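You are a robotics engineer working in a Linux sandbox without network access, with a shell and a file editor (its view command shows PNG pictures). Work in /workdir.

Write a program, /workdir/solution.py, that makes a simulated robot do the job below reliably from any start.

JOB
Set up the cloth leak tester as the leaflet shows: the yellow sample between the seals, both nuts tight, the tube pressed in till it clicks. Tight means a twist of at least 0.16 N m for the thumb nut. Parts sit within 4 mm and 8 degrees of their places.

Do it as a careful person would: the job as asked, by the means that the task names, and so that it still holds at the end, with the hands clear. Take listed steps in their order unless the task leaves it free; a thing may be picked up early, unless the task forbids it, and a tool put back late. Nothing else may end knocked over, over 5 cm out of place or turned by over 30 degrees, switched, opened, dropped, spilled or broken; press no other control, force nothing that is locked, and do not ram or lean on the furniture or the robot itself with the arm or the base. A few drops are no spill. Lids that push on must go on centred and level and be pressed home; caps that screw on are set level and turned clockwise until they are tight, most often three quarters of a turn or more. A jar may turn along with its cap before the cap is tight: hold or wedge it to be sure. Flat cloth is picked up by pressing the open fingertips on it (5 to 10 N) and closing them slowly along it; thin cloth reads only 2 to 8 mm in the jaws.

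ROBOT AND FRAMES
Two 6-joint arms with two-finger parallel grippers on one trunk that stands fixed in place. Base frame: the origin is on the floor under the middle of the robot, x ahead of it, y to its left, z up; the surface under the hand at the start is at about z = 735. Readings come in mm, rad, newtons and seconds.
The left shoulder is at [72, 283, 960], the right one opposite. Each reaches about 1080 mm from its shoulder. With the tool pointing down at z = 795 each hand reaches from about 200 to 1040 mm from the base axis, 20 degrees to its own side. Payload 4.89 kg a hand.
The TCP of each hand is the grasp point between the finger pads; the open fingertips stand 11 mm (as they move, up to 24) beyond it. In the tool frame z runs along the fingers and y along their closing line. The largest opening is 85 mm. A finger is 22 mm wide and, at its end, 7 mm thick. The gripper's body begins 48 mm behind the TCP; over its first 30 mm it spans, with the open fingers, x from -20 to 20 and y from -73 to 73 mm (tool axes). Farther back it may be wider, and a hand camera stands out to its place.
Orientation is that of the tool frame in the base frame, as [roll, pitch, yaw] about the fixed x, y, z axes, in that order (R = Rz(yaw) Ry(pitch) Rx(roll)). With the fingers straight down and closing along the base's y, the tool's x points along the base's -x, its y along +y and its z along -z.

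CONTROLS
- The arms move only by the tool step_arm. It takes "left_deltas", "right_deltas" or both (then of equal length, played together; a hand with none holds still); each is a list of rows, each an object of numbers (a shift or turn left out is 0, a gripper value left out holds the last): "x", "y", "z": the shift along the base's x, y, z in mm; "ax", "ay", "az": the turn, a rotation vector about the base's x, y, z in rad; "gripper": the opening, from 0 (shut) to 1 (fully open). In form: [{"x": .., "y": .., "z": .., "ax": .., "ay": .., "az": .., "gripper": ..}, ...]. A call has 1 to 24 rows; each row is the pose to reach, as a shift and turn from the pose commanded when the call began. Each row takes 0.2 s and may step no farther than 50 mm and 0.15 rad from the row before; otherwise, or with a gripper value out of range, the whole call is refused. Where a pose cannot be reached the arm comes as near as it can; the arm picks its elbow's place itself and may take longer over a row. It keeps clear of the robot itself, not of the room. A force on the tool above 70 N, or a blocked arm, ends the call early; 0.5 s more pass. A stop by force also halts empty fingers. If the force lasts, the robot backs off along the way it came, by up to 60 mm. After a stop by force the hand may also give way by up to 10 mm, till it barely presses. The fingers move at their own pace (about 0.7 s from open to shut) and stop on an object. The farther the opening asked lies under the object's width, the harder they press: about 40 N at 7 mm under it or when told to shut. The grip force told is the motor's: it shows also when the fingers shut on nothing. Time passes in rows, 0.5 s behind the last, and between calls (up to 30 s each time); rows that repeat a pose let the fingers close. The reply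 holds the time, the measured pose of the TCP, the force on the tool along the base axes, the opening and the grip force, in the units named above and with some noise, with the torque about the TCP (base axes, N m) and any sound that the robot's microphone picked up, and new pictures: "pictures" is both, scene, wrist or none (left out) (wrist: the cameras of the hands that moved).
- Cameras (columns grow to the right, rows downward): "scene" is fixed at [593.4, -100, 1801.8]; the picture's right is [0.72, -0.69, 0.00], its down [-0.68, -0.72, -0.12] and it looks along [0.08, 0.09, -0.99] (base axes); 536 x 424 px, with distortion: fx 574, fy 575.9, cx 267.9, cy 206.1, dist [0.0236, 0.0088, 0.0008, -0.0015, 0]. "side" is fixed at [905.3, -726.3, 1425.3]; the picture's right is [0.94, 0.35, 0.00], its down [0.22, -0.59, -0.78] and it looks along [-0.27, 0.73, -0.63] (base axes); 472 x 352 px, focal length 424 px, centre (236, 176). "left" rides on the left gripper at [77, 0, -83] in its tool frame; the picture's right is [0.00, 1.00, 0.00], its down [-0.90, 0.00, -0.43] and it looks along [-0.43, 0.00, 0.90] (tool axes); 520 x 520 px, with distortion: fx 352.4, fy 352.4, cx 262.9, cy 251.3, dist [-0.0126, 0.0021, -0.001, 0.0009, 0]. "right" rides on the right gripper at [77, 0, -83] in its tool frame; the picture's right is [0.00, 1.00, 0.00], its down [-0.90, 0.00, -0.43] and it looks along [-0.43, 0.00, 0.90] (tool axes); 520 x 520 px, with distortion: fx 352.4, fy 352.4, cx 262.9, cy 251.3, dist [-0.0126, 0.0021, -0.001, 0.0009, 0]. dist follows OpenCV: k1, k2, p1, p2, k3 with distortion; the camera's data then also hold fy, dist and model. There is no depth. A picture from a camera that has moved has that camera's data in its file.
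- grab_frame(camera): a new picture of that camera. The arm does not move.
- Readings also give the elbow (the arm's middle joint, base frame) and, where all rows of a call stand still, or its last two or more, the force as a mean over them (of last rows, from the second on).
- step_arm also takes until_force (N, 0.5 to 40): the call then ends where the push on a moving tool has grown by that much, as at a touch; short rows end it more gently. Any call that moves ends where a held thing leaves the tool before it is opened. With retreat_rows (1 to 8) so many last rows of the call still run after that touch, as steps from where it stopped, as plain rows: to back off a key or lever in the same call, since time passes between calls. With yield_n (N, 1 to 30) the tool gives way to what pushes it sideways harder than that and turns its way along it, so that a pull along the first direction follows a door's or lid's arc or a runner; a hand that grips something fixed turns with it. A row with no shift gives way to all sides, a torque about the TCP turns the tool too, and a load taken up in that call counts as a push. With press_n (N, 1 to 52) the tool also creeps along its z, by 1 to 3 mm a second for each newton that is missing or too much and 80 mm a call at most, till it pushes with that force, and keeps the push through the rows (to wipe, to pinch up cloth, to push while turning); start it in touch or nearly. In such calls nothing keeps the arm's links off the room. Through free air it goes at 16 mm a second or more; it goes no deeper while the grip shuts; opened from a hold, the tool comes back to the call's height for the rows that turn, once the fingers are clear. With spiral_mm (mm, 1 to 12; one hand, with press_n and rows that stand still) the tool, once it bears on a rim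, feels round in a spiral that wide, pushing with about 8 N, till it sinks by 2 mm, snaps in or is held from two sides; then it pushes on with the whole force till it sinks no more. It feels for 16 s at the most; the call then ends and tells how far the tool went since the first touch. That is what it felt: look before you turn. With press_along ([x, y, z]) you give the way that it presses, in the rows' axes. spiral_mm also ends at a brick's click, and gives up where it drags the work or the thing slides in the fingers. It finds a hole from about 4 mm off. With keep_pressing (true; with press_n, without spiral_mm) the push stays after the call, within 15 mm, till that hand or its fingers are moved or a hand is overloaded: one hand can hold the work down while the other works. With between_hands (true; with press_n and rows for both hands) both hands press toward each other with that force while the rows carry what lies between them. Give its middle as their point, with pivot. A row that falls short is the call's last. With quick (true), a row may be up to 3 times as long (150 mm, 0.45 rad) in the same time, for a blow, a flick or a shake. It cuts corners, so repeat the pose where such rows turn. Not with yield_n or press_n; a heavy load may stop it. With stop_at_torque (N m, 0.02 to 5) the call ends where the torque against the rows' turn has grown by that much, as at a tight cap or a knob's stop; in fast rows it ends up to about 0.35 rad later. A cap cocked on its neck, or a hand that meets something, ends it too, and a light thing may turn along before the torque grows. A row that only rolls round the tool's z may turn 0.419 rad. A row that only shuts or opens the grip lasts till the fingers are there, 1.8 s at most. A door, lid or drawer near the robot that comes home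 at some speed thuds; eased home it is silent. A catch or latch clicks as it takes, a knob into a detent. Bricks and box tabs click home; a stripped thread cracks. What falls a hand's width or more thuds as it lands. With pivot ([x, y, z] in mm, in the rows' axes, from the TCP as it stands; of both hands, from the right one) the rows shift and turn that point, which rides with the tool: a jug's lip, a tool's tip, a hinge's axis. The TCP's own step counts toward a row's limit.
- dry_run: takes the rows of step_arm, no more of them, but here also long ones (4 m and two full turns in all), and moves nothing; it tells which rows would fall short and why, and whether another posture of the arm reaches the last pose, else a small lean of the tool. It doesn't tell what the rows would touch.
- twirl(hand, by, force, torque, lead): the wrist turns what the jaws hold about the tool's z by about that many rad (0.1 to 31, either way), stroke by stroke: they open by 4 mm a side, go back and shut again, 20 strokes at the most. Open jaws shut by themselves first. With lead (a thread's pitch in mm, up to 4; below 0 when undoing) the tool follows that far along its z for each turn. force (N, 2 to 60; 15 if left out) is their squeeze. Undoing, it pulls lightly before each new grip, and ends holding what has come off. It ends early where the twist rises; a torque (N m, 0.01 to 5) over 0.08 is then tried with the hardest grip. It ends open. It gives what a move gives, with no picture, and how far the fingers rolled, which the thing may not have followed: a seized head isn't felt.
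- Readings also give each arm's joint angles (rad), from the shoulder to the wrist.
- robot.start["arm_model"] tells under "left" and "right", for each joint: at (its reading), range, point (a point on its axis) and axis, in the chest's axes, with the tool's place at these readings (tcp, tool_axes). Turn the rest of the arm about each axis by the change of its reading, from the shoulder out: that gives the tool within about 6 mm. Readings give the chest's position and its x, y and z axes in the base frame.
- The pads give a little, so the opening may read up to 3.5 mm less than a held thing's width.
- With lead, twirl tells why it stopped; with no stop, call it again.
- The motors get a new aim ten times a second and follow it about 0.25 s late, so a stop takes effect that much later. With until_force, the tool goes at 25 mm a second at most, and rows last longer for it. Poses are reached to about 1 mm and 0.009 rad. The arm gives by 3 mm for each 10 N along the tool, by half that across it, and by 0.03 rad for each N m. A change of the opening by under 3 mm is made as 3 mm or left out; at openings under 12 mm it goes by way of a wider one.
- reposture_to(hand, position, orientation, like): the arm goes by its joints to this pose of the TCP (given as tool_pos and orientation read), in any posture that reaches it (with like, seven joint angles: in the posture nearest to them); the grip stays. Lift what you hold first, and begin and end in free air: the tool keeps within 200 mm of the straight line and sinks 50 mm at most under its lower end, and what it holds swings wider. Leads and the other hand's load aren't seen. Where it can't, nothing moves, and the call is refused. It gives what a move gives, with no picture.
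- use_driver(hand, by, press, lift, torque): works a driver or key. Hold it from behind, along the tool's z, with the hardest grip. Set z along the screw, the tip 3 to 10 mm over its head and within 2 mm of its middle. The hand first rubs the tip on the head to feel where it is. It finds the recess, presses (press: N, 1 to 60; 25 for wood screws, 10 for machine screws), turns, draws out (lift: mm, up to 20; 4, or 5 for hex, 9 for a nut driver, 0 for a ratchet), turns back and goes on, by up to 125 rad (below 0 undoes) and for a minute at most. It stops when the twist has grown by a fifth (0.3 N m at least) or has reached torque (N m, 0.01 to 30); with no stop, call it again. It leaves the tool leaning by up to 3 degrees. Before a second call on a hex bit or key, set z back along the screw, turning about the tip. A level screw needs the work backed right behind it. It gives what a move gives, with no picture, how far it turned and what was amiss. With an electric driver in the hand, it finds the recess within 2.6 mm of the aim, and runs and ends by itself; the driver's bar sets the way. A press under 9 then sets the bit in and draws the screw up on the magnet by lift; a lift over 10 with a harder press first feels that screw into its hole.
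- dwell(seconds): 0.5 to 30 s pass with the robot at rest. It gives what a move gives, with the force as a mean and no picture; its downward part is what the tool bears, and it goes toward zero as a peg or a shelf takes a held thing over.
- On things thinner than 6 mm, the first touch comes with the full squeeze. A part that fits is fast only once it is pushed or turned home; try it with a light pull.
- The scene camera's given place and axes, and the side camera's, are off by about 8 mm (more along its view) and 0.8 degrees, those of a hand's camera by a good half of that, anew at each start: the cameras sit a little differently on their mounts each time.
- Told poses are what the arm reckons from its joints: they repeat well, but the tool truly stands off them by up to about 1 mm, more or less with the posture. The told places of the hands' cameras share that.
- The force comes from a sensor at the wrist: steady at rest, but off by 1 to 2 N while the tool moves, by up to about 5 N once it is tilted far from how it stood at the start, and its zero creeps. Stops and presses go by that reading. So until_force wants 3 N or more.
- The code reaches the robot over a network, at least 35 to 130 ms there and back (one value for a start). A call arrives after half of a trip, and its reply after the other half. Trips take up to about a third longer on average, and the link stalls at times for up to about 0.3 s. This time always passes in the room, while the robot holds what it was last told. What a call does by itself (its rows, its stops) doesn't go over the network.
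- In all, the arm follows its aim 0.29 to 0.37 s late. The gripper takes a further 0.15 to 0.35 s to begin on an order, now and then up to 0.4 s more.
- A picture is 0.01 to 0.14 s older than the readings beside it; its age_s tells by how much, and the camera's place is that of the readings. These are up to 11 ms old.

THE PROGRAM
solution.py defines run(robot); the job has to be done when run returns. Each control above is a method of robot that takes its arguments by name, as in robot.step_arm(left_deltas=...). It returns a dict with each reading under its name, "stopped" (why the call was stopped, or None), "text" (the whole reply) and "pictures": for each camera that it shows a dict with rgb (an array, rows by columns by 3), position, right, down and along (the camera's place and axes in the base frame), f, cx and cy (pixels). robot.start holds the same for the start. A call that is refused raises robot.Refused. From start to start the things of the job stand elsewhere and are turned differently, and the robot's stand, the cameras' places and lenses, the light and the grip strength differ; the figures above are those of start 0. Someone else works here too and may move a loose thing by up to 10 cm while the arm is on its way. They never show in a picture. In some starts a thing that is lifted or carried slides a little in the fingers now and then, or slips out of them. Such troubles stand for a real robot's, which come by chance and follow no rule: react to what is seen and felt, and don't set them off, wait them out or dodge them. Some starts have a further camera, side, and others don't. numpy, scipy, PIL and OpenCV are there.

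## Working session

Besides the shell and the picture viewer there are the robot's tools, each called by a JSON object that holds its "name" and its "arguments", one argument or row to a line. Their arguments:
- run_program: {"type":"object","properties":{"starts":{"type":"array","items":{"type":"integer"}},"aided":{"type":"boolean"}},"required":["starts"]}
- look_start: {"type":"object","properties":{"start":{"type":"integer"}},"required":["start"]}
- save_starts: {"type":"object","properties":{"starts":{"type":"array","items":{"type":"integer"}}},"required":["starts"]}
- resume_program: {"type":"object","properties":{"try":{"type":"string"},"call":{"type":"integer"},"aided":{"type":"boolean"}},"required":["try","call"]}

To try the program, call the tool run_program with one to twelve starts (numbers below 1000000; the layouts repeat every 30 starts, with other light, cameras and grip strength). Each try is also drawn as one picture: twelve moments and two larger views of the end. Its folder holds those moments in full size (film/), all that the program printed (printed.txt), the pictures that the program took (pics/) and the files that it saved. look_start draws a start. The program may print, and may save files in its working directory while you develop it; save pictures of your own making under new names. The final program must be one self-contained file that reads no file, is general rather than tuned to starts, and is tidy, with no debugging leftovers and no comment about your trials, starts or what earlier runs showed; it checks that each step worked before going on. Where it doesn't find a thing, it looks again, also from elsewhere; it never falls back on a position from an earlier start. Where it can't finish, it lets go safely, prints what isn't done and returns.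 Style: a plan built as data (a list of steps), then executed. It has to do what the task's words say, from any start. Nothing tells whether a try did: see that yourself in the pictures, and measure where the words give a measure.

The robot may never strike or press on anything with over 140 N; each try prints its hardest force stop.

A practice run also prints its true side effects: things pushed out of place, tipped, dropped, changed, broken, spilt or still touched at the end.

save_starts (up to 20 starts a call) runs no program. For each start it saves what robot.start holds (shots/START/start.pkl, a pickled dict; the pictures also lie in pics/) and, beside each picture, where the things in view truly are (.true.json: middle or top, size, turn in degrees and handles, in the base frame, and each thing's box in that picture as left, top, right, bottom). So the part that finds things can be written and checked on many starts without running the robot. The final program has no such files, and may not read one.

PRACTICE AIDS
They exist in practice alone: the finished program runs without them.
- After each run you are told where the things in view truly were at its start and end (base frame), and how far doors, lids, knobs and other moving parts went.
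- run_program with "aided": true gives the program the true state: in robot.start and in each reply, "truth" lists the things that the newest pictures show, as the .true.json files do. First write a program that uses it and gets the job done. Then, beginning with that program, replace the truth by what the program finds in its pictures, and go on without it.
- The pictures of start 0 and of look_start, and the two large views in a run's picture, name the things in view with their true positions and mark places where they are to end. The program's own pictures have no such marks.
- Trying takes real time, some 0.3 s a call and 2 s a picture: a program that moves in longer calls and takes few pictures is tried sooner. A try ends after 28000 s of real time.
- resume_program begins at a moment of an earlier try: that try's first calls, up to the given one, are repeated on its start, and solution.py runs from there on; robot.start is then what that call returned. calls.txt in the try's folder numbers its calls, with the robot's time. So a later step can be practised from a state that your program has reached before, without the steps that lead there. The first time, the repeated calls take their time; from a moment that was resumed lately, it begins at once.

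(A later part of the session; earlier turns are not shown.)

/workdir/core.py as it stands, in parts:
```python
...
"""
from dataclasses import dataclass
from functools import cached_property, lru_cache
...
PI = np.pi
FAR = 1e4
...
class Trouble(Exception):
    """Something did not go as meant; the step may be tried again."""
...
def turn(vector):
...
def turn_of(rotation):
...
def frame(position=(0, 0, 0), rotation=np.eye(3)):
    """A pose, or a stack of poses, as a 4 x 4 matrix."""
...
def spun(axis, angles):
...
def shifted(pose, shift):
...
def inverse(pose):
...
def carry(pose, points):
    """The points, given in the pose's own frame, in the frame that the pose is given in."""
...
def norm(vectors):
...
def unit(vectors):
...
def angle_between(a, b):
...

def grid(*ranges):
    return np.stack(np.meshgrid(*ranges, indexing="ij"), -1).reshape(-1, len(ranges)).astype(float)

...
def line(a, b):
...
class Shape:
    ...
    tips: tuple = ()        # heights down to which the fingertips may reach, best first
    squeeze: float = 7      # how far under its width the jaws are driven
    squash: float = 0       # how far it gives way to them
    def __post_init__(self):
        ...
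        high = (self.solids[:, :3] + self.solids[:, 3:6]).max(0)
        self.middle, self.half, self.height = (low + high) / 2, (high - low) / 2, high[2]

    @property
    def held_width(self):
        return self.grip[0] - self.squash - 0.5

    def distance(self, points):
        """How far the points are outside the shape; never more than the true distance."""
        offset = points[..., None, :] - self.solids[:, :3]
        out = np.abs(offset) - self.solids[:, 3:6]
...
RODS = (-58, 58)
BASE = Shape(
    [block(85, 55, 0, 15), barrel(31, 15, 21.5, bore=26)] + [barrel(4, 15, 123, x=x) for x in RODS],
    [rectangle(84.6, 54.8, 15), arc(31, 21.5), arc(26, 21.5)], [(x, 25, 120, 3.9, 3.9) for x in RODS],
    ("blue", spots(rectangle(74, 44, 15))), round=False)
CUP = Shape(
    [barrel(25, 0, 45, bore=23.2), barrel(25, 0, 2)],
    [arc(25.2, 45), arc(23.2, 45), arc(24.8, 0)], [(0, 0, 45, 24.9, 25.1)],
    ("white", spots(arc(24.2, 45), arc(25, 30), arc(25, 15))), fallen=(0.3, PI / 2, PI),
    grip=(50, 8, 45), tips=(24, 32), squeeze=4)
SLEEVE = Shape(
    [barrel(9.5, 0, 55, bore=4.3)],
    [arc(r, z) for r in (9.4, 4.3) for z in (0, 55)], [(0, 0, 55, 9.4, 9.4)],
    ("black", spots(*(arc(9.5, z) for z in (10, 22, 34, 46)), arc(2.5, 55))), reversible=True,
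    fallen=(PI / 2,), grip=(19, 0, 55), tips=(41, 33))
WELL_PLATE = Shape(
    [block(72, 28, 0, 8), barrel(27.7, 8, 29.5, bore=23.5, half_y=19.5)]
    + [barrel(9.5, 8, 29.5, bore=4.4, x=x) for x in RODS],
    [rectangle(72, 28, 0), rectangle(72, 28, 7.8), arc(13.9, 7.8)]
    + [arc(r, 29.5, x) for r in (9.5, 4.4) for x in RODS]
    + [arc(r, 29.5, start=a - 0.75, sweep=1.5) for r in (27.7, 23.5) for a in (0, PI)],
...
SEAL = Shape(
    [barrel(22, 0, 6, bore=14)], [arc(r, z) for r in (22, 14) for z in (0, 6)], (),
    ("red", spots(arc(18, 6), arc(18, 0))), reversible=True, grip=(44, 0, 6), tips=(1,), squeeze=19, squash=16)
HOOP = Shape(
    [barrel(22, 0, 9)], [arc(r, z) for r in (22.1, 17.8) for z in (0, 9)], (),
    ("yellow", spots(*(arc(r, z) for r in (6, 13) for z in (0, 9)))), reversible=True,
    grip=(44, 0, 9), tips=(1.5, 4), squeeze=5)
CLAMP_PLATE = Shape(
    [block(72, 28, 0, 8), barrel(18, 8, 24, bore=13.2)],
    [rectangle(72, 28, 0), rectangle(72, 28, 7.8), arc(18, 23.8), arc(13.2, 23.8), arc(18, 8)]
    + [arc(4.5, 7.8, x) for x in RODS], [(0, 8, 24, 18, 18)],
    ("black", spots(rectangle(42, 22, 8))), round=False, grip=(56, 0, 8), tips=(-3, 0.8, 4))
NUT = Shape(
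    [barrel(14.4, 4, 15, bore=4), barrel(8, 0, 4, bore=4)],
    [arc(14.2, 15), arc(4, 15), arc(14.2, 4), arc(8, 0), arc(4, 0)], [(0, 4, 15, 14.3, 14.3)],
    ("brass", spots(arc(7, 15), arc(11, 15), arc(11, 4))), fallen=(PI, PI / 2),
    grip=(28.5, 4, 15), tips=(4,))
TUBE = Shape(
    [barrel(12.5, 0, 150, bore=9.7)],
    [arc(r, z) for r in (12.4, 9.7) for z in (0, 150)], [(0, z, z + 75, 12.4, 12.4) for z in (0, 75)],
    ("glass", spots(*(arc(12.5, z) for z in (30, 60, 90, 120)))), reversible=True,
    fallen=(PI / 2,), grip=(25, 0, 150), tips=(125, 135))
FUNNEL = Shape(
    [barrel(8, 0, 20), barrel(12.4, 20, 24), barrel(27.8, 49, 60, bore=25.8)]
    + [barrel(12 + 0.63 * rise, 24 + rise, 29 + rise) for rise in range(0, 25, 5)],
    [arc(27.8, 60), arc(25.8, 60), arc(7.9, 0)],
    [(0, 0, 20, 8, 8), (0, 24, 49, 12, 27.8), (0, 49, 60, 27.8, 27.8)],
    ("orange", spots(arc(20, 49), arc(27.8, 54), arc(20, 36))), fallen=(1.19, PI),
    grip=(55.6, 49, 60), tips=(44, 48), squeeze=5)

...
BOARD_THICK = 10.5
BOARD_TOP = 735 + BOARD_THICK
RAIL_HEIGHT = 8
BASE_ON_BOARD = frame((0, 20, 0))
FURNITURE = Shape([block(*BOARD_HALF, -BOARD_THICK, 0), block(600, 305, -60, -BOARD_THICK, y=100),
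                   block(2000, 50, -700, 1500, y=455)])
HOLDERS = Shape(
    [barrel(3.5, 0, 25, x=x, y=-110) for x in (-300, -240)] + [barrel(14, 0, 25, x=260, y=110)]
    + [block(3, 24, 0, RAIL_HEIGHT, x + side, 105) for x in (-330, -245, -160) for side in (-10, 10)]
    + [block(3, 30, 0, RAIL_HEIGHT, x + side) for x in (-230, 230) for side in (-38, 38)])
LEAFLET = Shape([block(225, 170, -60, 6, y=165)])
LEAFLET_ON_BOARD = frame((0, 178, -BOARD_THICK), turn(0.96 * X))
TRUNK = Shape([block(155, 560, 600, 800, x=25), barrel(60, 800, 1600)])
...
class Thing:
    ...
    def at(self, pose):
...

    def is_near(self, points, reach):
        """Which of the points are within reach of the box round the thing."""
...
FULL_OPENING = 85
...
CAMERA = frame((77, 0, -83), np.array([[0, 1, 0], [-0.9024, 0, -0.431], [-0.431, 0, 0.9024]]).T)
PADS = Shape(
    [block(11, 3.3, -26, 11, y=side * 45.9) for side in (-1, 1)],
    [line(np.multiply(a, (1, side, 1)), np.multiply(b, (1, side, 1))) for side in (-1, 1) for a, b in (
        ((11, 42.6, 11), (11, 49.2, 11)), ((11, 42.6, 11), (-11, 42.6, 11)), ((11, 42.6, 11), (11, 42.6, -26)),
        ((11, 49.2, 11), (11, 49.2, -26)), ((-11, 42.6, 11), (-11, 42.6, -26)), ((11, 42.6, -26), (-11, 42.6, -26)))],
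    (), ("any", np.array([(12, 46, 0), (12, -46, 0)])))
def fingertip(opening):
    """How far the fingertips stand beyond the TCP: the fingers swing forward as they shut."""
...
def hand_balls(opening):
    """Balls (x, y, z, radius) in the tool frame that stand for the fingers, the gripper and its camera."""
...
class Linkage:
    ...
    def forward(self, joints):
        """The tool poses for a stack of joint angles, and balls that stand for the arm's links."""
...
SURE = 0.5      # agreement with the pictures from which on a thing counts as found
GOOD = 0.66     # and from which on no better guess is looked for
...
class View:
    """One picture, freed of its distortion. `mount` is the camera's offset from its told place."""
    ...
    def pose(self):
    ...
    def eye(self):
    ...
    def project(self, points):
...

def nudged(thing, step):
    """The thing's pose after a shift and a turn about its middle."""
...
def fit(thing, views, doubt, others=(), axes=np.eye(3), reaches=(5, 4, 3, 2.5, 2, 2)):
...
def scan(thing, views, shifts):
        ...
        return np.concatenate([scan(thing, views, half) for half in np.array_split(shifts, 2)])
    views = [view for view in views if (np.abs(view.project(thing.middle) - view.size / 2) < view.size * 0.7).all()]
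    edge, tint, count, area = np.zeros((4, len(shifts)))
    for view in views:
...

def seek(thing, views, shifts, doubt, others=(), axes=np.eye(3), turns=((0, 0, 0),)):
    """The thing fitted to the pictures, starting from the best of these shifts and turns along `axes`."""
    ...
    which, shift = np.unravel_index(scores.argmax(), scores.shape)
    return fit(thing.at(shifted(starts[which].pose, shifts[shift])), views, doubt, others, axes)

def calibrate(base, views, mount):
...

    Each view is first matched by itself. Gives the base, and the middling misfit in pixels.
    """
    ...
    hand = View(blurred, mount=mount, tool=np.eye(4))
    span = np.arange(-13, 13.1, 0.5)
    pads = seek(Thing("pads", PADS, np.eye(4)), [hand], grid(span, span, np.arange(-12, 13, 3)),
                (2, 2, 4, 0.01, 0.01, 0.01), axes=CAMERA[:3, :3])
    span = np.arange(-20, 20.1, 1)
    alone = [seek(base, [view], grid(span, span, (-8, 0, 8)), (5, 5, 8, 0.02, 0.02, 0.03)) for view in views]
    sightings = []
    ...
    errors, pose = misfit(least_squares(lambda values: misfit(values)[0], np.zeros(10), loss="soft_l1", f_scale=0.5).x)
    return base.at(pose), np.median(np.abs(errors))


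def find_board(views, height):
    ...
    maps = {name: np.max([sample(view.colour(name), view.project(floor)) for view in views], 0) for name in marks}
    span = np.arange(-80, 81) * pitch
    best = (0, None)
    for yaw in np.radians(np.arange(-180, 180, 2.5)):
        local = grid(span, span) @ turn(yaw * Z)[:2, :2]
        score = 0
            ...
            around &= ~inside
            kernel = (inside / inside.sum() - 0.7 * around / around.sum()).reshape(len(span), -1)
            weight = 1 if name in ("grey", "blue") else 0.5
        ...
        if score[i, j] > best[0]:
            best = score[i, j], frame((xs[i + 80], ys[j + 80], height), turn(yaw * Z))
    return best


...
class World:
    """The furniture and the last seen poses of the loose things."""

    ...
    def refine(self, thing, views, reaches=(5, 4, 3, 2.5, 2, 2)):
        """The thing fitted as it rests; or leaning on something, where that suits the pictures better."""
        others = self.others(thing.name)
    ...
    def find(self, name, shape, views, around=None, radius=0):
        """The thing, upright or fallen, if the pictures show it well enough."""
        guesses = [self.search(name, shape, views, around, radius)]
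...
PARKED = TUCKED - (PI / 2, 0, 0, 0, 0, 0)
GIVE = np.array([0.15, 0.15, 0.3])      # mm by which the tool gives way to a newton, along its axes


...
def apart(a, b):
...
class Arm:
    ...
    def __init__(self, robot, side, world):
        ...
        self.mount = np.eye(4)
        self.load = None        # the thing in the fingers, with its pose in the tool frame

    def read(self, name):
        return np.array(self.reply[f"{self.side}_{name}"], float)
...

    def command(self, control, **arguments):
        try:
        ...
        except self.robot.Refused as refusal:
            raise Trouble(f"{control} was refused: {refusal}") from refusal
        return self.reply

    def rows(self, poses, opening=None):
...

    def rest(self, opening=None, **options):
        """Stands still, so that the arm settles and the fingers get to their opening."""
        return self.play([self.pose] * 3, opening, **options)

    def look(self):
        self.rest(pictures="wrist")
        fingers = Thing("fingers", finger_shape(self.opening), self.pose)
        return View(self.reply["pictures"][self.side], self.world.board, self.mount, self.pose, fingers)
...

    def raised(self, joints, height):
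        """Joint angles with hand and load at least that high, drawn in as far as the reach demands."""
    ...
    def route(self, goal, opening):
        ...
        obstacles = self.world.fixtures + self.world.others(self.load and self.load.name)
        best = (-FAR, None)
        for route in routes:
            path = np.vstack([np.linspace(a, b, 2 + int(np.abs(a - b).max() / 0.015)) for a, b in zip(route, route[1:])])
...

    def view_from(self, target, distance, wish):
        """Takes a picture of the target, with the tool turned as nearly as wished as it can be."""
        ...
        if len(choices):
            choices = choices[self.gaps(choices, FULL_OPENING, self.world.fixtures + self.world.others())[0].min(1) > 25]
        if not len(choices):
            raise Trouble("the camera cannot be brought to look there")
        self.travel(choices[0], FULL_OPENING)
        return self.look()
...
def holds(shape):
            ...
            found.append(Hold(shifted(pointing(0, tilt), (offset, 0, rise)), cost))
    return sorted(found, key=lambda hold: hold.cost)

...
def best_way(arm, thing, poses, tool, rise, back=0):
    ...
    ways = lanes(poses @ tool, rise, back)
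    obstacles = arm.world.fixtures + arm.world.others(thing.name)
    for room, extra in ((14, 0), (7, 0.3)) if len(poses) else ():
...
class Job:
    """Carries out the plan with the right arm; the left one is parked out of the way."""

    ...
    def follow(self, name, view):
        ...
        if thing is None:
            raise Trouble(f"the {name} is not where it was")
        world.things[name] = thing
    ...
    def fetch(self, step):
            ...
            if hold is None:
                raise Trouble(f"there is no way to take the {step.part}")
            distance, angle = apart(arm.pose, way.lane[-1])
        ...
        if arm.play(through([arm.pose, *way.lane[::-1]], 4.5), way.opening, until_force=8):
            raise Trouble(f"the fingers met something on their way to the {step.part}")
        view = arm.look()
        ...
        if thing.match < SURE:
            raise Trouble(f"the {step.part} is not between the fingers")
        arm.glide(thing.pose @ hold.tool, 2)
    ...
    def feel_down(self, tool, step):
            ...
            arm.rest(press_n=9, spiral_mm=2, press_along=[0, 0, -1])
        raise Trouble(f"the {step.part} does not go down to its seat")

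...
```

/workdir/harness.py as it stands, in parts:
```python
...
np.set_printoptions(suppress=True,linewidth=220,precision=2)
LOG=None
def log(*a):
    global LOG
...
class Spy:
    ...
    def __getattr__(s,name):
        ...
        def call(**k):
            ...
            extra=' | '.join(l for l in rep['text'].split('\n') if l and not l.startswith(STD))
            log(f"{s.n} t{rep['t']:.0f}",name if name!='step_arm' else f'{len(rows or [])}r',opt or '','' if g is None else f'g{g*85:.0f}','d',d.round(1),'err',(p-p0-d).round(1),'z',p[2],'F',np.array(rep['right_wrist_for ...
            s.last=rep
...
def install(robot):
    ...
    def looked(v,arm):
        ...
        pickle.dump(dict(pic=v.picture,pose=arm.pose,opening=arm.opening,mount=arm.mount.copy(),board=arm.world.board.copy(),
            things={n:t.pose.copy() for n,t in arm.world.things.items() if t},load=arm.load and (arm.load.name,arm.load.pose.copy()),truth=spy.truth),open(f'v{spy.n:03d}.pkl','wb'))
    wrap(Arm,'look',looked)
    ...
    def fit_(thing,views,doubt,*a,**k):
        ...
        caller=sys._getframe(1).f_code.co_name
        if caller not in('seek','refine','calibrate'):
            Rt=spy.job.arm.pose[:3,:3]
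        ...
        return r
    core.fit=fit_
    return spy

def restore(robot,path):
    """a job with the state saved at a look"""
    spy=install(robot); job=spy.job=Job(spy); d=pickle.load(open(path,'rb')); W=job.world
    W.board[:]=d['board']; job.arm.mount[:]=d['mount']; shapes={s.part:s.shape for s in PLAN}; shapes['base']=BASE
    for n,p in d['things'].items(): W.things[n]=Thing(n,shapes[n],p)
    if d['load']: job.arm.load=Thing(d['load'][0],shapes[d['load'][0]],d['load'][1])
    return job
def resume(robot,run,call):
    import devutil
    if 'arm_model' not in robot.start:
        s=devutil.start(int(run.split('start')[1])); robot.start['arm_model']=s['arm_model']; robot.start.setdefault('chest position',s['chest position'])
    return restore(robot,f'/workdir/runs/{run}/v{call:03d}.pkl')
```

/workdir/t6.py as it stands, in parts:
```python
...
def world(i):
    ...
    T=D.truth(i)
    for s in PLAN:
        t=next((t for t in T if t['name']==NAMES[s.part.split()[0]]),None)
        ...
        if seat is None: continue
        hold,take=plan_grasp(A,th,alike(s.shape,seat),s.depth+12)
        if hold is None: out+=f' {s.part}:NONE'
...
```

{"name": "resume_program", "arguments": {
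  "try": "010_start4",
  "call": 128,
  "aided": true
}}

```text
start 4: the program ran to its end; ended at 1007 s after 114 calls; force stops 0; side effects: tester funnel is still touched; picture: runs/011_start4/film.png
truly, at the start (base frame, mm): drip cup middle [353.0, -45.0, 769.0], turned -151.0 degrees; leg sleeve middle [369.0, -178.0, 773.0], turned 62.0 degrees; leg sleeve middle [344.0, -120.0, 773.0], turned -169.0 degrees; well plate middle [495.0, 130.0, 769.0], turned -90.0 degrees; seal ring middle [600.0, 60.0, 757.0], turned -90.0 degrees; seal ring middle [600.0, 145.0, 757.0], turned -90.0 degrees; cloth sample hoop middle [600.0, 230.0, 758.0], turned -90.0 degrees; clamp plate middle [495.0, -330.0, 766.0], turned -90.0 degrees; funnel middle [623.0, -331.0, 776.0], turned -73.0 degrees; thumb nut middle [385.0, -270.0, 753.0], turned -90.0 degrees; thumb nut middle [385.0, -340.0, 753.0], turned -90.0 degrees; sight tube middle [605.0, -270.0, 821.0], turned -90.0 degrees; tester leaflet middle [776.0, -93.0, 868.0], turned -91.0 degrees; tester base middle [515.0, -100.0, 807.0], turned -90.0 degrees; grey work board middle [495.0, -100.0, 753.0], turned -90.0 degrees
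truly, at the end (base frame, mm): drip cup middle [516.0, -100.0, 785.0], turned 179.0 degrees; leg sleeve middle [516.0, -159.0, 789.0], turned 80.0 degrees; leg sleeve middle [516.0, -42.0, 789.0], turned 159.0 degrees; well plate middle [516.0, -100.0, 832.0], turned -90.0 degrees; seal ring middle [517.0, -100.0, 843.0], turned -121.0 degrees; seal ring middle [517.0, -100.0, 828.0], turned -120.0 degrees; cloth sample hoop middle [517.0, -100.0, 835.0], turned -165.0 degrees; clamp plate middle [516.0, -101.0, 858.0], turned -90.0 degrees; funnel middle [518.0, -101.0, 1013.0], turned -29.0 degrees; thumb nut middle [516.0, -42.0, 862.0], turned -26.0 degrees; thumb nut middle [516.0, -158.0, 862.0], turned 148.0 degrees; sight tube middle [516.0, -101.0, 930.0], turned -75.0 degrees; tester base middle [516.0, -100.0, 807.0], turned -90.0 degrees; grey work board middle [496.0, -100.0, 753.0], turned -90.0 degrees; tester leaflet middle [776.0, -93.0, 868.0], turned -91.0 degrees
TROUBLE the funnel does not go down to its seat
```

```bash
cd /workdir; grep -E "=====|spiral|STOP|seat err|in base|insert|check_load|heard|twirl|press_n" runs/011_start4/log.txt | sed "s/{'hand': 'right', //; s/'press_along': \[0, 0, -1\]//" | cut -c1-480
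```

```text
===== seal 2
   fit[check_load] seal 2 0.76 tool d [-0.16 -0.03  0.26] deg [0.  0.1 0. ]
   fit[check_load] seal 2 0.79 tool d [ 0.04  0.01 -0.  ] deg [ 0.  -0.2  0. ]
   fit[check_load] seal 2 0.72 tool d [ 0.19  0.05 -0.2 ] deg [-0.  -0.4  0. ]
   fit[check_load] seal 2 0.56 tool d [ 0.15 -0.01 -0.13] deg [-0.  -0.5 -0. ]
   fit[insert] well plate 0.72 tool d [ 0.15 -0.51 -0.41] deg [ 0. -0.  0.]
12 t379 11r {'until_force': 6}  d [  0.    0.  -13.2] err [-0.1  0.   3.9] z 864.4 F [-1.3  1.5  1. ] w 27.2 9.9 STOP row 11: force 
   seat err [-0.16  0.13 -0.27]
   in base [ 0.14  0.39 94.11]
===== clamp plate
   fit[check_load] clamp plate 0.81 tool d [-0.34  0.01  0.3 ] deg [ 0.1  0.  -0.1]
   fit[insert] base 0.75 tool d [ 0.79  0.01 -0.  ] deg [-0.  0.  0.]
29 t420 24r {'until_force': 6}  d [  0.    0.  -28.8] err [ 0.2 -0.1  4.2] z 863.5 F [-0.4  0.7 -1.6] w 56.0 41.8 STOP row 24: force 
   seat err [0.75 0.21 0.52]
   in base [  0.51   0.83 100.37]
===== nut 1
   fit[check_load] nut 1 0.69 tool d [ 0.23 -0.02  0.15] deg [-0.   0.1  0. ]
   fit[insert] base 0.69 tool d [ 0.47 -0.21 -0.01] deg [0. 0. 0.]
46 t457 18r {'until_force': 6}  d [  0.    0.  -21.6] err [ 0.   0.4 12.6] z 890.0 F [-1.2  1.  -1.5] w 28.0 32.9 STOP row 9: force 
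   seat err [-0.58  0.25  8.82]
48 t528 twirl 'by': 31, 'force': 15, 'torque': 0.25, 'lead': 1.25}  d [0. 0. 0.] err [-0.1 -0.2 -3.1] z 886.9 F [-0.5  1.1  0.6] w 42.0 0.0  fingers rolled: 20.246 | strokes: 7
   seat err [-0.68  0.05  5.72]
49 t592 twirl 'by': 31, 'force': 15, 'torque': 0.25, 'lead': 1.25}  d [0. 0. 0.] err [ 0.6 -0.5 -2.6] z 884.3 F [-0.1  1.2  0.1] w 42.0 0.1  fingers rolled: 15.708 | strokes: 6
   seat err [-0.08 -0.45  3.12]
50 t641 twirl 'by': 31, 'force': 15, 'torque': 0.25, 'lead': 1.25}  d [0. 0. 0.] err [-0.2  0.9 -0.8] z 883.5 F [0.8 1.7 0.6] w 42.5 0.1 STOP the twist at the wrist rose to the torque asked for fingers rolled: 7.086 | strokes: 5
   seat err [-0.28  0.45  2.32]
   in base [-57.33  -0.36 109.7 ]
===== nut 2
   fit[check_load] nut 2 0.68 tool d [-0.28  0.11  0.03] deg [ 0. -0.  0.]
   fit[insert] base 0.76 tool d [-0.36  0.3  -0.02] deg [-0.   0.  -0.1]
66 t677 18r {'until_force': 6}  d [  0.    0.  -21.6] err [-0.3  0.1 12.2] z 889.6 F [-0.4  1.4  1.2] w 28.8 40.5 STOP row 11: force 
   seat err [-0.03  0.11  8.54]
68 t747 twirl 'by': 31, 'force': 15, 'torque': 0.25, 'lead': 1.25}  d [0. 0. 0.] err [ 0.   0.3 -1.5] z 888.1 F [-0.6  1.1  1.3] w 44.0 0.0  fingers rolled: 19.199 | strokes: 7
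   seat err [-0.03  0.41  7.04]
69 t814 twirl 'by': 31, 'force': 15, 'torque': 0.25, 'lead': 1.25}  d [0. 0. 0.] err [-0.1 -0.7 -2.6] z 885.5 F [0.  1.6 1.5] w 44.0 0.0  fingers rolled: 15.708 | strokes: 6
   seat err [-0.13 -0.29  4.44]
70 t852 twirl 'by': 31, 'force': 15, 'torque': 0.25, 'lead': 1.25}  d [0. 0. 0.] err [ 0.3  0.  -0.5] z 885.0 F [-0.8  0.4  0.6] w 43.2 0.1 STOP the twist at the wrist rose to the torque asked for fingers rolled: 5.376 | strokes: 4
   seat err [ 0.17 -0.29  3.94]
   in base [ 57.44  -0.56 110.9 ]
===== tube
   fit[check_load] tube 0.78 tool d [ 0.2   0.19 -0.13] deg [-0.2 -0.1 -0. ]
   fit[insert] clamp plate 0.83 tool d [ 0.74 -1.14  0.11] deg [-0. -0. -0.]
86 t887 19r {'until_force': 6}  d [  0.    0.  -22.8] err [0.1 0.1 5.3] z 1004.1 F [0.4 1.2 1.8] w 24.8 32.7 STOP row 19: force 
   seat err [ 0.35 -0.12  1.71]
88 t890 3r {'press_n': 15, }  d [0. 0. 0.] err [ 0.3  0.2 -0.3] z 1003.8 F [-0.6  0.6 14.3] w 24.8 32.2  
   seat err [0.65 0.08 1.41]
89 t891 3r {'press_n': 30, }  d [0. 0. 0.] err [-0.7 -0.1 -2.2] z 1001.6 F [-3.6 -0.1 26.5] w 24.8 32.8  heard: snap
   seat err [-0.05 -0.02 -0.79]
90 t893 3r {'press_n': 45, }  d [0. 0. 0.] err [ 0.4 -0.1 -9.8] z 991.8 F [-4.4 -2.2 26.8] w 24.8 33.2  
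   seat err [  0.35  -0.12 -10.59]
   in base [ 0.7  -0.97 98.17]
===== funnel
   fit[check_load] funnel 0.76 tool d [ 0.23 -0.06  0.07] deg [ 0.1  0.2 -0. ]
   fit[insert] tube 0.71 tool d [ 0.11  0.08 -0.11] deg [-0.  0.  0.]
107 t933 22r {'until_force': 6}  d [  0.    0.  -26.4] err [ 0.3  0.  12.4] z 1047.0 F [-0.1  1.   1.2] w 54.5 20.4 STOP row 16: force 
108 t951 3r {'press_n': 9, 'spiral_mm': 2, }  d [0. 0. 0.] err [ 1.9  1.2 -0.9] z 1046.1 F [-6.5  4.1  6.1] w 54.0 19.7  the right tool went since the first touch: [2.0, 1.0, -1.0]
109 t952 10r {'until_force': 6}  d [  0.   0. -12.] err [-0.2  0.2 12. ] z 1046.1 F [-4.7  3.8  2.1] w 54.0 19.8 STOP row 4: force 
110 t969 3r {'press_n': 9, 'spiral_mm': 2, }  d [0. 0. 0.] err [ 0.4 -0.3 -0.1] z 1046.0 F [-5.6  5.4  5.8] w 54.0 19.9  the right tool went since the first touch: [0.1, -0.2, -0.1]
111 t971 10r {'until_force': 6}  d [  0.   0. -12.] err [-0.2  0.2 12. ] z 1046.0 F [-4.6  3.1  2.1] w 54.0 19.6 STOP row 4: force 
112 t988 3r {'press_n': 9, 'spiral_mm': 2, }  d [0. 0. 0.] err [ 0.2 -0.4 -0.2] z 1045.8 F [-6.5  5.1  8.5] w 54.0 20.1  the right tool went since the first touch: [0.0, -0.1, -0.2]
113 t990 10r {'until_force': 6}  d [  0.   0. -12.] err [ 0.1 -0.2 12.1] z 1045.9 F [-3.8  2.9  2.2] w 54.0 20.1 STOP row 5: force 
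114 t1007 3r {'press_n': 9, 'spiral_mm': 2, }  d [0. 0. 0.] err [ 0.5 -0.6 -0.4] z 1045.5 F [-6.4  6.4  8.6] w 54.0 19.8  the right tool went since the first touch: [0.6, -0.2, -0.2]
```

View /workdir/runs/011_start4/film.png

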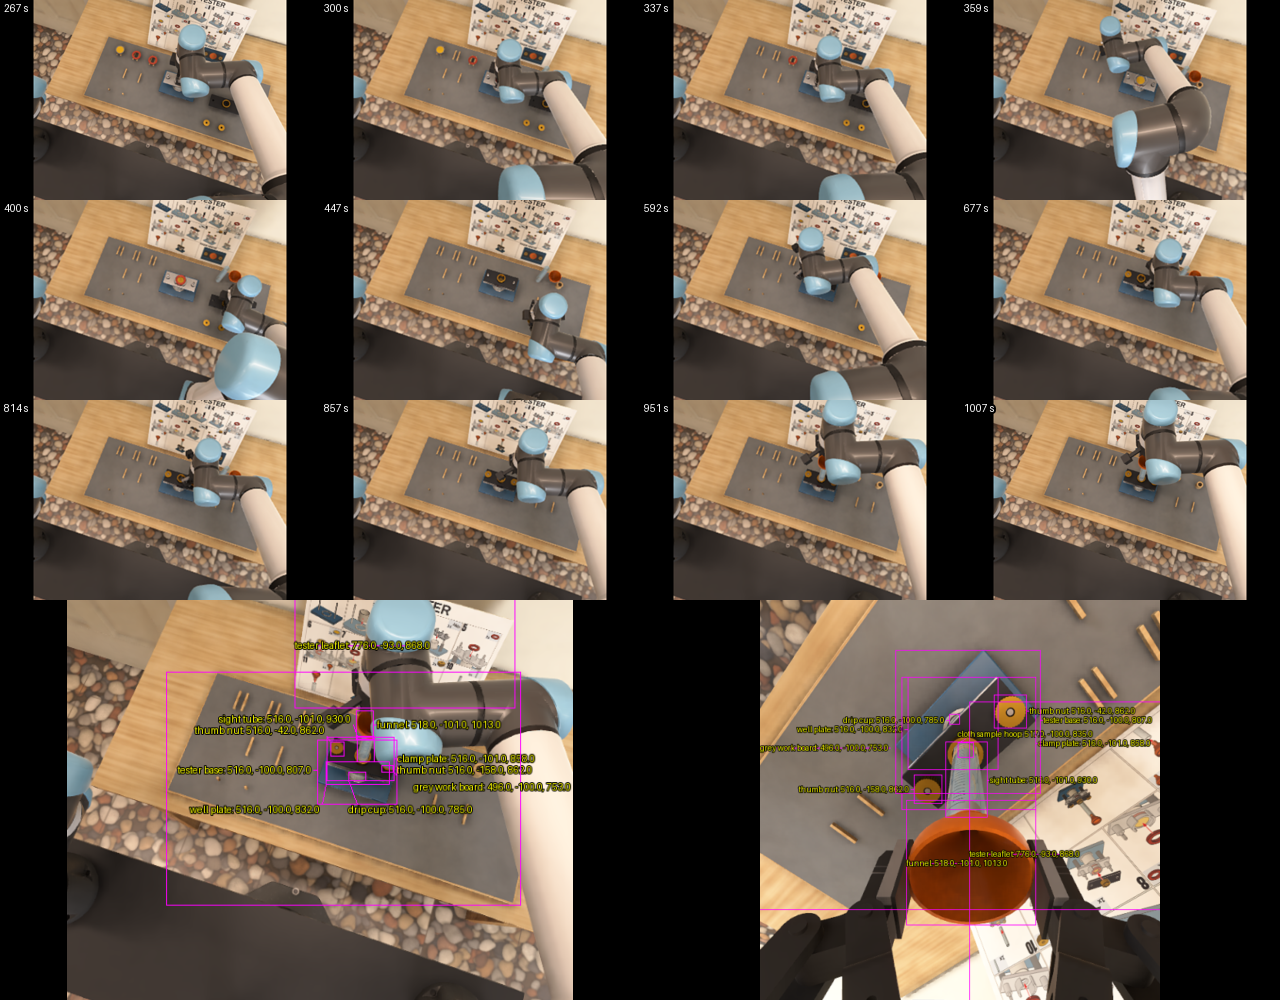

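```bash
cd /workdir && python3 - <<'E'
import re,numpy as np
np.set_printoptions(suppress=True,precision=2,linewidth=200)
E=[]
for f in ('007','009','011'):
    cum=np.zeros(3); out=[]
    for l in open(f'runs/{f}_start4/log.txt'):
        m=re.search(r'd \[(.*?)\] err \[(.*?)\]',l)
        if not m: continue
        d,e=(np.array(g.split(),float) for g in m.groups())
        if 'STOP' in l or 'press' in l or 'twirl' in l: cum[:]=0; E.append(None); continue
        cum+=e
        if d.any(): out.append(cum.copy()); E.append(e)
    if f=='009': print(np.array(out)[:26].T)
P=np.array([(a,b) for a,b in zip(E,E[1:]) if a is not None and b is not None])
print([np.corrcoef(P[:,0,k],P[:,1,k])[0,1].round(2) for k in range(3)],P[:,0].std(0))
E
grep -n "" runs/011_start4/log.txt | sed -n '/===== tube/,+3p' | cut -c1-100; ls runs/011_start4/v07*.pkl runs/011_start4/v09*.pkl; sed -n '200,204p' runs/011_start4/calls.txt
cat > solution.py <<'E'
import sys; sys.path.insert(0,'/workdir')
from harness import *
def run(robot):
    job=resume(robot,'011_start4',74); W=job.world; A=job.arm
    def tz(): 
        A.rest(); return A.read('wrist_torque')[2]
    for name,u in(('nut 2',58),):
        seat=W.base.pose@frame((u,0,108.5))
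        v=A.look(); th=core.fit(Thing(name,NUT,seat),[v],(1,1,2,.003,.003,.01),W.others(name)); log((inverse(W.base.pose)@th.pose)[:3,3])
        hold=holds(NUT)[0]
        way=best_way(A,th,alike(NUT,th.pose),hold.tool,40)
        A.travel(way.lane[-1],way.opening); A.play(through([A.pose,way.lane[0]],4),until_force=8)
        A.rest(0); t0=tz(); p0=A.pose
        for k in range(1,9):
            A.play([A.pose@spun(Z,0.03)]*2); log('tighten',round(float(turn_of(p0[:3,:3].T@A.pose[:3,:3])[2]),3),round(tz()-t0,3))
            if abs(A.read('wrist_torque')[2]-t0)>.3: break
        for k in range(1,14):
            A.play([A.pose@spun(Z,-0.04)]*2); log('undo',round(float(turn_of(p0[:3,:3].T@A.pose[:3,:3])[2]),3),round(tz()-t0,3))
E
```

```text
[[-0.2 -0.1 -0.5  0.1 -0.5 -0.2 -0.2 -0.2 -0.3 -0.   0.1 -0.1 -0.  -0.1 -0.1  0.2 -0.1 -0.6 -0.2  0.  -0.3 -0.7 -0.8  0.1  0.   0.3]
 [ 0.  -0.2 -0.2 -0.2  0.1  0.3  0.3  0.  -0.1  0.3  0.4 -0.1  0.2  0.3 -0.1 -0.3 -0.4  0.1  0.4  0.7  0.1  0.4  0.1  0.   0.   0. ]
 [-0.5  0.1  0.1  0.4 -0.2  0.1  0.4 -0.2 -0.3 -0.1 -0.1  0.1 -0.2  0.3  0.2  0.2  0.2  0.   0.2  0.6  0.4 -0.2 -0.1  0.5  0.   0. ]]
[np.float64(-0.38), np.float64(-0.29), np.float64(0.52)] [0.3  0.34 0.88]
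112:===== tube
113:75 t860 7r  g85 d [  90.  -112.3   41.3] err [ 0.5 -0.1  0.3] z 986.6 F [-0.3  1.5  0.4] w 85.2 
114:76 t862 3r {'pictures': 'wrist'}  d [0. 0. 0.] err [ 0.1 -0.4 -0.2] z 986.4 F [-0.4  1.8  0.6] w
115:77 t867 23r {'until_force': 8} g39 d [ -0.    0.6 -92. ] err [-0.3  0.4 -0.3] z 894.1 F [-0.3  0
runs/011_start4/v074.pkl
runs/011_start4/v076.pkl
runs/011_start4/v078.pkl
runs/011_start4/v095.pkl
runs/011_start4/v097.pkl
runs/011_start4/v099.pkl
200 854.3 s step_arm
201 856.8 s step_arm
202 858.1 s step_arm
203 860.4 s step_arm
204 861.7 s step_arm
```

{"name": "resume_program", "arguments": {
  "try": "011_start4",
  "call": 202
}}

```text
start 4: the program ran to its end; ended at 911 s after 41 calls; force stops 0; side effects: tester nut1 is still touched; picture: runs/012_start4/film.png
truly, at the start (base frame, mm): drip cup middle [353.0, -45.0, 769.0], turned -151.0 degrees; leg sleeve middle [369.0, -178.0, 773.0], turned 62.0 degrees; leg sleeve middle [344.0, -120.0, 773.0], turned -169.0 degrees; well plate middle [495.0, 130.0, 769.0], turned -90.0 degrees; seal ring middle [600.0, 60.0, 757.0], turned -90.0 degrees; seal ring middle [600.0, 145.0, 757.0], turned -90.0 degrees; cloth sample hoop middle [600.0, 230.0, 758.0], turned -90.0 degrees; clamp plate middle [495.0, -330.0, 766.0], turned -90.0 degrees; funnel middle [623.0, -331.0, 776.0], turned -73.0 degrees; thumb nut middle [385.0, -270.0, 753.0], turned -90.0 degrees; thumb nut middle [385.0, -340.0, 753.0], turned -90.0 degrees; sight tube middle [605.0, -270.0, 821.0], turned -90.0 degrees; tester leaflet middle [776.0, -93.0, 868.0], turned -91.0 degrees; tester base middle [515.0, -100.0, 807.0], turned -90.0 degrees; grey work board middle [495.0, -100.0, 753.0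], turned -90.0 degrees
truly, at the end (base frame, mm): drip cup middle [515.0, -100.0, 785.0], turned 179.0 degrees; leg sleeve middle [515.0, -158.0, 789.0], turned 80.0 degrees; leg sleeve middle [515.0, -42.0, 789.0], turned 159.0 degrees; well plate middle [515.0, -100.0, 832.0], turned -90.0 degrees; seal ring middle [516.0, -99.0, 843.0], turned -121.0 degrees; seal ring middle [515.0, -99.0, 828.0], turned -120.0 degrees; cloth sample hoop middle [516.0, -100.0, 835.0], turned -164.0 degrees; clamp plate middle [514.0, -101.0, 859.0], turned -90.0 degrees; funnel middle [623.0, -331.0, 776.0], turned -73.0 degrees; thumb nut middle [515.0, -42.0, 862.0], turned -26.0 degrees; thumb nut middle [515.0, -158.0, 862.0], turned 170.0 degrees; sight tube middle [605.0, -270.0, 821.0], turned -90.0 degrees; tester base middle [515.0, -100.0, 807.0], turned -90.0 degrees; grey work board middle [495.0, -100.0, 753.0], turned -90.0 degrees; tester leaflet middle [776.0, -93.0, 868.0], turned -91.0 degrees
```

```bash
cd /workdir; grep -E "^(tighten|undo|\[|   fit)|heard|STOP" runs/012_start4/log.txt | tr '\n' ';'; grep " g0 " runs/012_start4/log.txt
```

```text
   fit[run] nut 2 0.69 tool d [ 0.01  0.03 -0.03] deg [-0. -0. -0.];[ 57.97   0.02 108.53];tighten 0.02 0.08;tighten 0.046 0.22;tighten 0.078 0.21;tighten 0.109 0.17;tighten 0.133 0.33;undo 0.119 -0.15;undo 0.074 0.04;undo 0.032 0.0;undo -0.005 0.15;undo -0.049 0.09;undo -0.085 -0.04;undo -0.131 -0.05;undo -0.169 -0.05;undo -0.207 0.13;undo -0.247 0.02;undo -0.293 0.1;undo -0.331 0.05;undo -0.371 0.07;4 t866 3r  g0 d [0. 0. 0.] err [-0.3 -0.3  0. ] z 882.0 F [-2.3  0.6  3.4] w 28.5 41.9  
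```

```bash
cd /workdir && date && cat > src/50_world.py <<'E'
# ------------------------------------------------------------------------- what is where, as known

# How far a pose may be off before it is fitted: three shifts and three turns.
RESTING = (4, 4, 0.6, 0.006, 0.006, 0.1)
LEANING = (5, 5, 5, 0.25, 0.25, 0.25)
SEATED = (1.5, 1.5, 1, 0.004, 0.004, 0.01)
TILTS = grid(span(0.6, 0.2), span(0.6, 0.2), [0])


class World:
    """The furniture and the last seen poses of the base and the parts."""

    def __init__(self):
        self.board = np.eye(4)
        self.things = {}

    @property
    def base(self):
        return self.things["base"]

    def others(self, name=None):
        return [thing for thing in self.things.values() if thing.name != name]

    def obstacles(self, name=None):
        fixtures = [Thing("furniture", FURNITURE, self.board), Thing("holders", HOLDERS, self.board),
                    Thing("leaflet", LEAFLET, self.board @ LEAFLET_ON_BOARD), Thing("trunk", TRUNK, np.eye(4))]
        return fixtures + self.others(name)

    def spot(self, x, y, z=0):
        return carry(self.board, [(x, y, z)])[0]

    def ground(self, points, name=None):
        """The height of the table, the board or the plate that lies under each of the points."""
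        heights = np.full(len(points), self.board[2, 3] - BOARD_THICK)
        for thing in self.obstacles(name)[:1] + [thing for thing in self.others(name) if not thing.shape.round]:
            _, _, z, half_x, half_y, half_z = thing.shape.solids[0, :6]
            over = (np.abs(carry(inverse(thing.pose), points)[:, :2]) < (half_x, half_y)).all(1)
            heights[over] = np.maximum(heights[over], thing.pose[2, 3] + z + half_z)
        return heights

    def is_vacant(self, thing):
        """Whether the thing would be clear of all else that is known."""
        points = np.vstack([carry(thing.pose, thing.shape.hull), thing.middle])
        return all(other.distance(points).min() > -3.5 and norm(other.middle - thing.middle) > 4
                   for other in self.obstacles(thing.name)[2:])

    def refine(self, thing, views):
        """The thing fitted as it rests; or leaning on something, where that suits the pictures better."""
        others = self.others(thing.name)
        resting = seek(thing, views, grid(span(7, 0.7), span(7, 0.7), [0]), RESTING, others)
        guesses = [fit(resting, views, LEANING, others, reaches=(8, 6, 5, 4, 3, 2.5, 2, 2))]
        if max(resting.match, guesses[0].match) < GOOD:
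            guesses.append(seek(thing, views, grid(span(9, 1.5), span(9, 1.5), span(10, 2)), LEANING, others, turns=TILTS))
        leaning = best_of(guesses)
        return leaning if leaning.match > resting.match + 0.07 else resting

    def rests(self, shape, tilts, turns):
        """Poses in which the shape rests at these tilts, with its middle over the origin."""
        for tilt, share in product(tilts, np.arange(turns) / turns):
            level = tilt in (0, PI)
            if share == 0 or not (level and shape.round):
                yaw = share * (PI if level or shape.reversible else 2 * PI)
                pose = frame(rotation=self.board[:3, :3]) @ spun(Z, yaw) @ spun(Y, tilt) @ frame(-shape.middle)
                yield shifted(pose, -carry(pose, shape.hull)[:, 2].min() * Z)

    def search(self, name, shape, views, around=None, radius=0, any_way=False, shun=(), tile=60):
        """Looks for a thing all over the table, or round a point. Gives the best guess, if there is one."""
        middle = self.spot(0, 0) if around is None else around
        pitch = np.clip(1.5 * min(norm(view.eye - middle) / view.lens[0, 0] for view in views), 1, 2.2)
        tiles = carry(self.board, grid(span(600, tile), 50 + span(270, tile), [0]))
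        tiles = [spot + grid(*[np.arange(-tile / 2, tile / 2, pitch)] * 2, [0]) for spot in tiles]
        if around is not None:
            tiles = [places[norm(places[:, :2] - around[:2]) < radius] for places in tiles]
        tiles = [np.c_[places[:, :2], self.ground(places, name)] for places in tiles if len(places)]
        guesses = []
        rests = self.rests(shape, (0,) + shape.fallen, 24) if any_way else self.rests(shape, [0], 1)
        for rest, lift, places in product(rests, (0, RAIL_HEIGHT) if shape.flat else (0,), tiles):
            thing = Thing(name, shape, shifted(rest, places[0] + lift * Z))
            score = scan(thing, views, places - places[0])
            guesses.append((score.max(), thing.at(shifted(thing.pose, places[score.argmax()] - places[0]))))
        chosen = []
        for score, thing in sorted(guesses, key=lambda guess: -guess[0])[:150]:
            rivals = sum(norm(other.middle - thing.middle) < 25 for other in chosen)
            if score > 0.12 and len(chosen) < 6 and rivals < 3 and self.is_vacant(thing):
                chosen += [thing] * all(norm(thing.middle - place) > 25 for place in shun)
        return best_of(filter(self.is_vacant, (self.refine(thing, views) for thing in chosen)))

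    def find(self, name, shape, views, around=None, radius=0, shun=()):
        """The thing, upright or fallen, if the pictures show it well enough."""
        thing = self.search(name, shape, views, around, radius, shun=shun)
        if thing and thing.match < 0.8:
            thing = best_of([thing, self.search(name, shape, views, thing.middle, 45, True, shun)])
        if not thing or thing.match < SURE + 0.08:
            thing = best_of([thing, self.search(name, shape, views, around, radius, True, shun)])
        return thing if thing and thing.match > SURE else None

    def free_rests(self, shape, tilt, near):
        """Poses in which the shape can be put down on a free part of the board, not far from a point."""
        spots = carry(self.board, grid(span(360, 30), np.arange(-120, 91, 30), [14]))
        room = np.min([thing.distance(spots) for thing in self.obstacles()[1:]], 0) - norm(shape.half)
        spots = spots[np.argsort(norm(spots - near) - 12 * np.minimum(room, 45))[:3]] - 14 * Z
        rest = next(self.rests(shape, [tilt], 1))
        turned = spun(Z, np.radians(np.arange(0, 360, 30))) @ rest
        return np.concatenate([shifted(turned @ spun(Z, half), spot) for spot in spots for half in (0, PI)[:1 + bool(tilt)]])


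E
python3 - <<'E'
def sub(f,a,b):
    s=open(f).read(); assert s.count(a)==1,(f,a,s.count(a)); open(f,'w').write(s.replace(a,b))
f='src/10_geometry.py'
sub(f,'def grid(*ranges):','''def span(half, step):
    """Evenly spaced values to both sides of zero."""
    count = int(half / step + 0.01)
    return np.arange(-count, count + 1) * step


def grid(*ranges):''')
f='src/20_shapes.py'
sub(f,"        self.middle, self.half, self.height = (low + high) / 2, (high - low) / 2, high[2]\n","        self.middle, self.half, self.height = (low + high) / 2, (high - low) / 2, high[2]\n        self.flat = self.half[2] < self.half[0] / 3\n")
sub(f,"squeeze: float = 7 ","squeeze: float = 9 ")
sub(f,"grip=(28.5, 4, 15), tips=(4,))","grip=(28.5, 4, 15), tips=(4, 5.5))")
sub(f,"grip=(25, 0, 150), tips=(125, 135))","grip=(25, 0, 150), tips=(125, 135), squeeze=7)")
sub(f,"tips=(44, 48), squeeze=5)","tips=(44, 48, 50.5), squeeze=5)")
sub(f,'''    def is_near(self''','''    @property
    def tilt(self):
        """How far it is from upright."""
        tilt = angle_between(self.pose[:3, 2], Z)
        return min(tilt, PI - tilt) if self.shape.reversible else tilt

    def is_near(self''')
f='src/40_vision.py'
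sub(f,'''def nudged(''','''def best_of(guesses):
    return max((guess for guess in guesses if guess), key=lambda guess: guess.match, default=None)


def nudged(''')
sub(f,'''def seek(thing, views, shifts, doubt, others=(), axes=np.eye(3), turns=((0, 0, 0),)):''','''def seek(thing, views, shifts, doubt, others=(), axes=np.eye(3), turns=((0, 0, 0),), reaches=(4, 3, 2.5, 2, 2)):''')
sub(f,"shifts[shift])), views, doubt, others, axes)","shifts[shift])), views, doubt, others, axes, reaches)")
sub(f,'''    span = np.arange(-13, 13.1, 0.5)
    pads = seek(Thing("pads", PADS, np.eye(4)), [hand], grid(span, span, np.arange(-12, 13, 3)),''','''    pads = seek(Thing("pads", PADS, np.eye(4)), [hand], grid(span(13, 0.5), span(13, 0.5), span(12, 3)),''')
sub(f,'''    span = np.arange(-20, 20.1, 1)
    alone = [seek(base, [view], grid(span, span, (-8, 0, 8)), (5, 5, 8, 0.02, 0.02, 0.03)) for view in views]''','''    shifts = grid(span(20, 1), span(20, 1), span(8, 8))
    alone = [seek(base, [view], shifts, (5, 5, 8, 0.02, 0.02, 0.03)) for view in views]''')
sub(f,"    span = np.arange(-80, 81) * pitch\n","    window = span(80 * pitch, pitch)\n")
sub(f,"local = grid(span, span) @","local = grid(window, window) @")
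sub(f,".reshape(len(span), -1)",".reshape(len(window), -1)")
sub(f,"    views = [view for view in views if (np.abs(view.project(thing.middle) - view.size / 2) < view.size * 0.7).all()]\n","    middle = thing.middle + shifts.mean(0)\n    views = [view for view in views if (np.abs(view.project(middle) - view.size / 2) < view.size * 0.7).all()]\n")
f='src/60_arm.py'
sub(f,"GIVE = np.array([0.15, 0.15, 0.3])      # mm by which the tool gives way to a newton, along its axes\n","HEADROOM = 165      # height over the board up to which things may stand that have been moved unseen\n")
sub(f,"        self.load = None        # the thing in the fingers, with its pose in the tool frame\n","        self.load = None        # the thing in the fingers, with its pose in the tool frame\n        self.sounds = []\n")
sub(f,"            raise Trouble(f\"{control} was refused: {refusal}\") from refusal\n","            raise Trouble(f\"{control} was refused: {refusal}\") from refusal\n        self.sounds += [line for line in self.reply[\"text\"].splitlines() if line.startswith(\"heard\")]\n")
sub(f,'''    def command(self''','''    @property
    def is_gripping(self):
        return self.read("grasp_force") > 2

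    def command(self''')
sub(f,'''    def rest(self, opening=None, **options):
        """Stands still, so that the arm settles and the fingers get to their opening."""
        return self.play([self.pose] * 3, opening, **options)

    def look(self):
        self.rest(pictures="wrist")
''','''    def rest(self, opening=None, rows=3, **options):
        """Stands still, so that the arm settles and the fingers get to their opening."""
        return self.play([self.pose] * rows, opening, **options)

    def rise(self, height):
        """Goes straight up by that much, or as far as the arm reaches."""
        poses = shifted(self.pose, np.outer(np.linspace(0, height, 13), Z))
        return self.glide(poses[max(np.append(self.linkage.joints(poses)[1], False).argmin() - 1, 0)], 10)

    def look(self):
        self.rest(rows=1, pictures="wrist")
''')
s=open(f).read()
a=s.index("    def raised("); b=s.index("        best = (-FAR, None)")
s=s[:a]+'''    def climb(self, joints, height):
        """Joint angles that lead straight up until hand and load are that high, drawn in as the reach demands."""
        pose = self.linkage.forward(joints[None])[0][0]
        points = hand_balls(0)[:, :3]
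        if self.load:
            points = np.vstack([points, carry(self.load.pose, self.load.shape.hull)])
        inward = unit((np.diag(self.linkage.mirror)[:3] * self.linkage.origin - pose[:3, 3]) * (1, 1, 0))
        steps = [joints]
        for up in np.linspace(0, max(height - carry(pose, points)[:, 2].min(), 0), 7)[1:]:
            choices, within = self.linkage.joints(shifted(pose, up * Z + np.outer(np.arange(0, 300, 5), inward)))
            steps += list(choices[within & (np.abs(choices[:, 5] - joints[5]) < 1)][:1])
        return steps

    def route(self, goal, opening):
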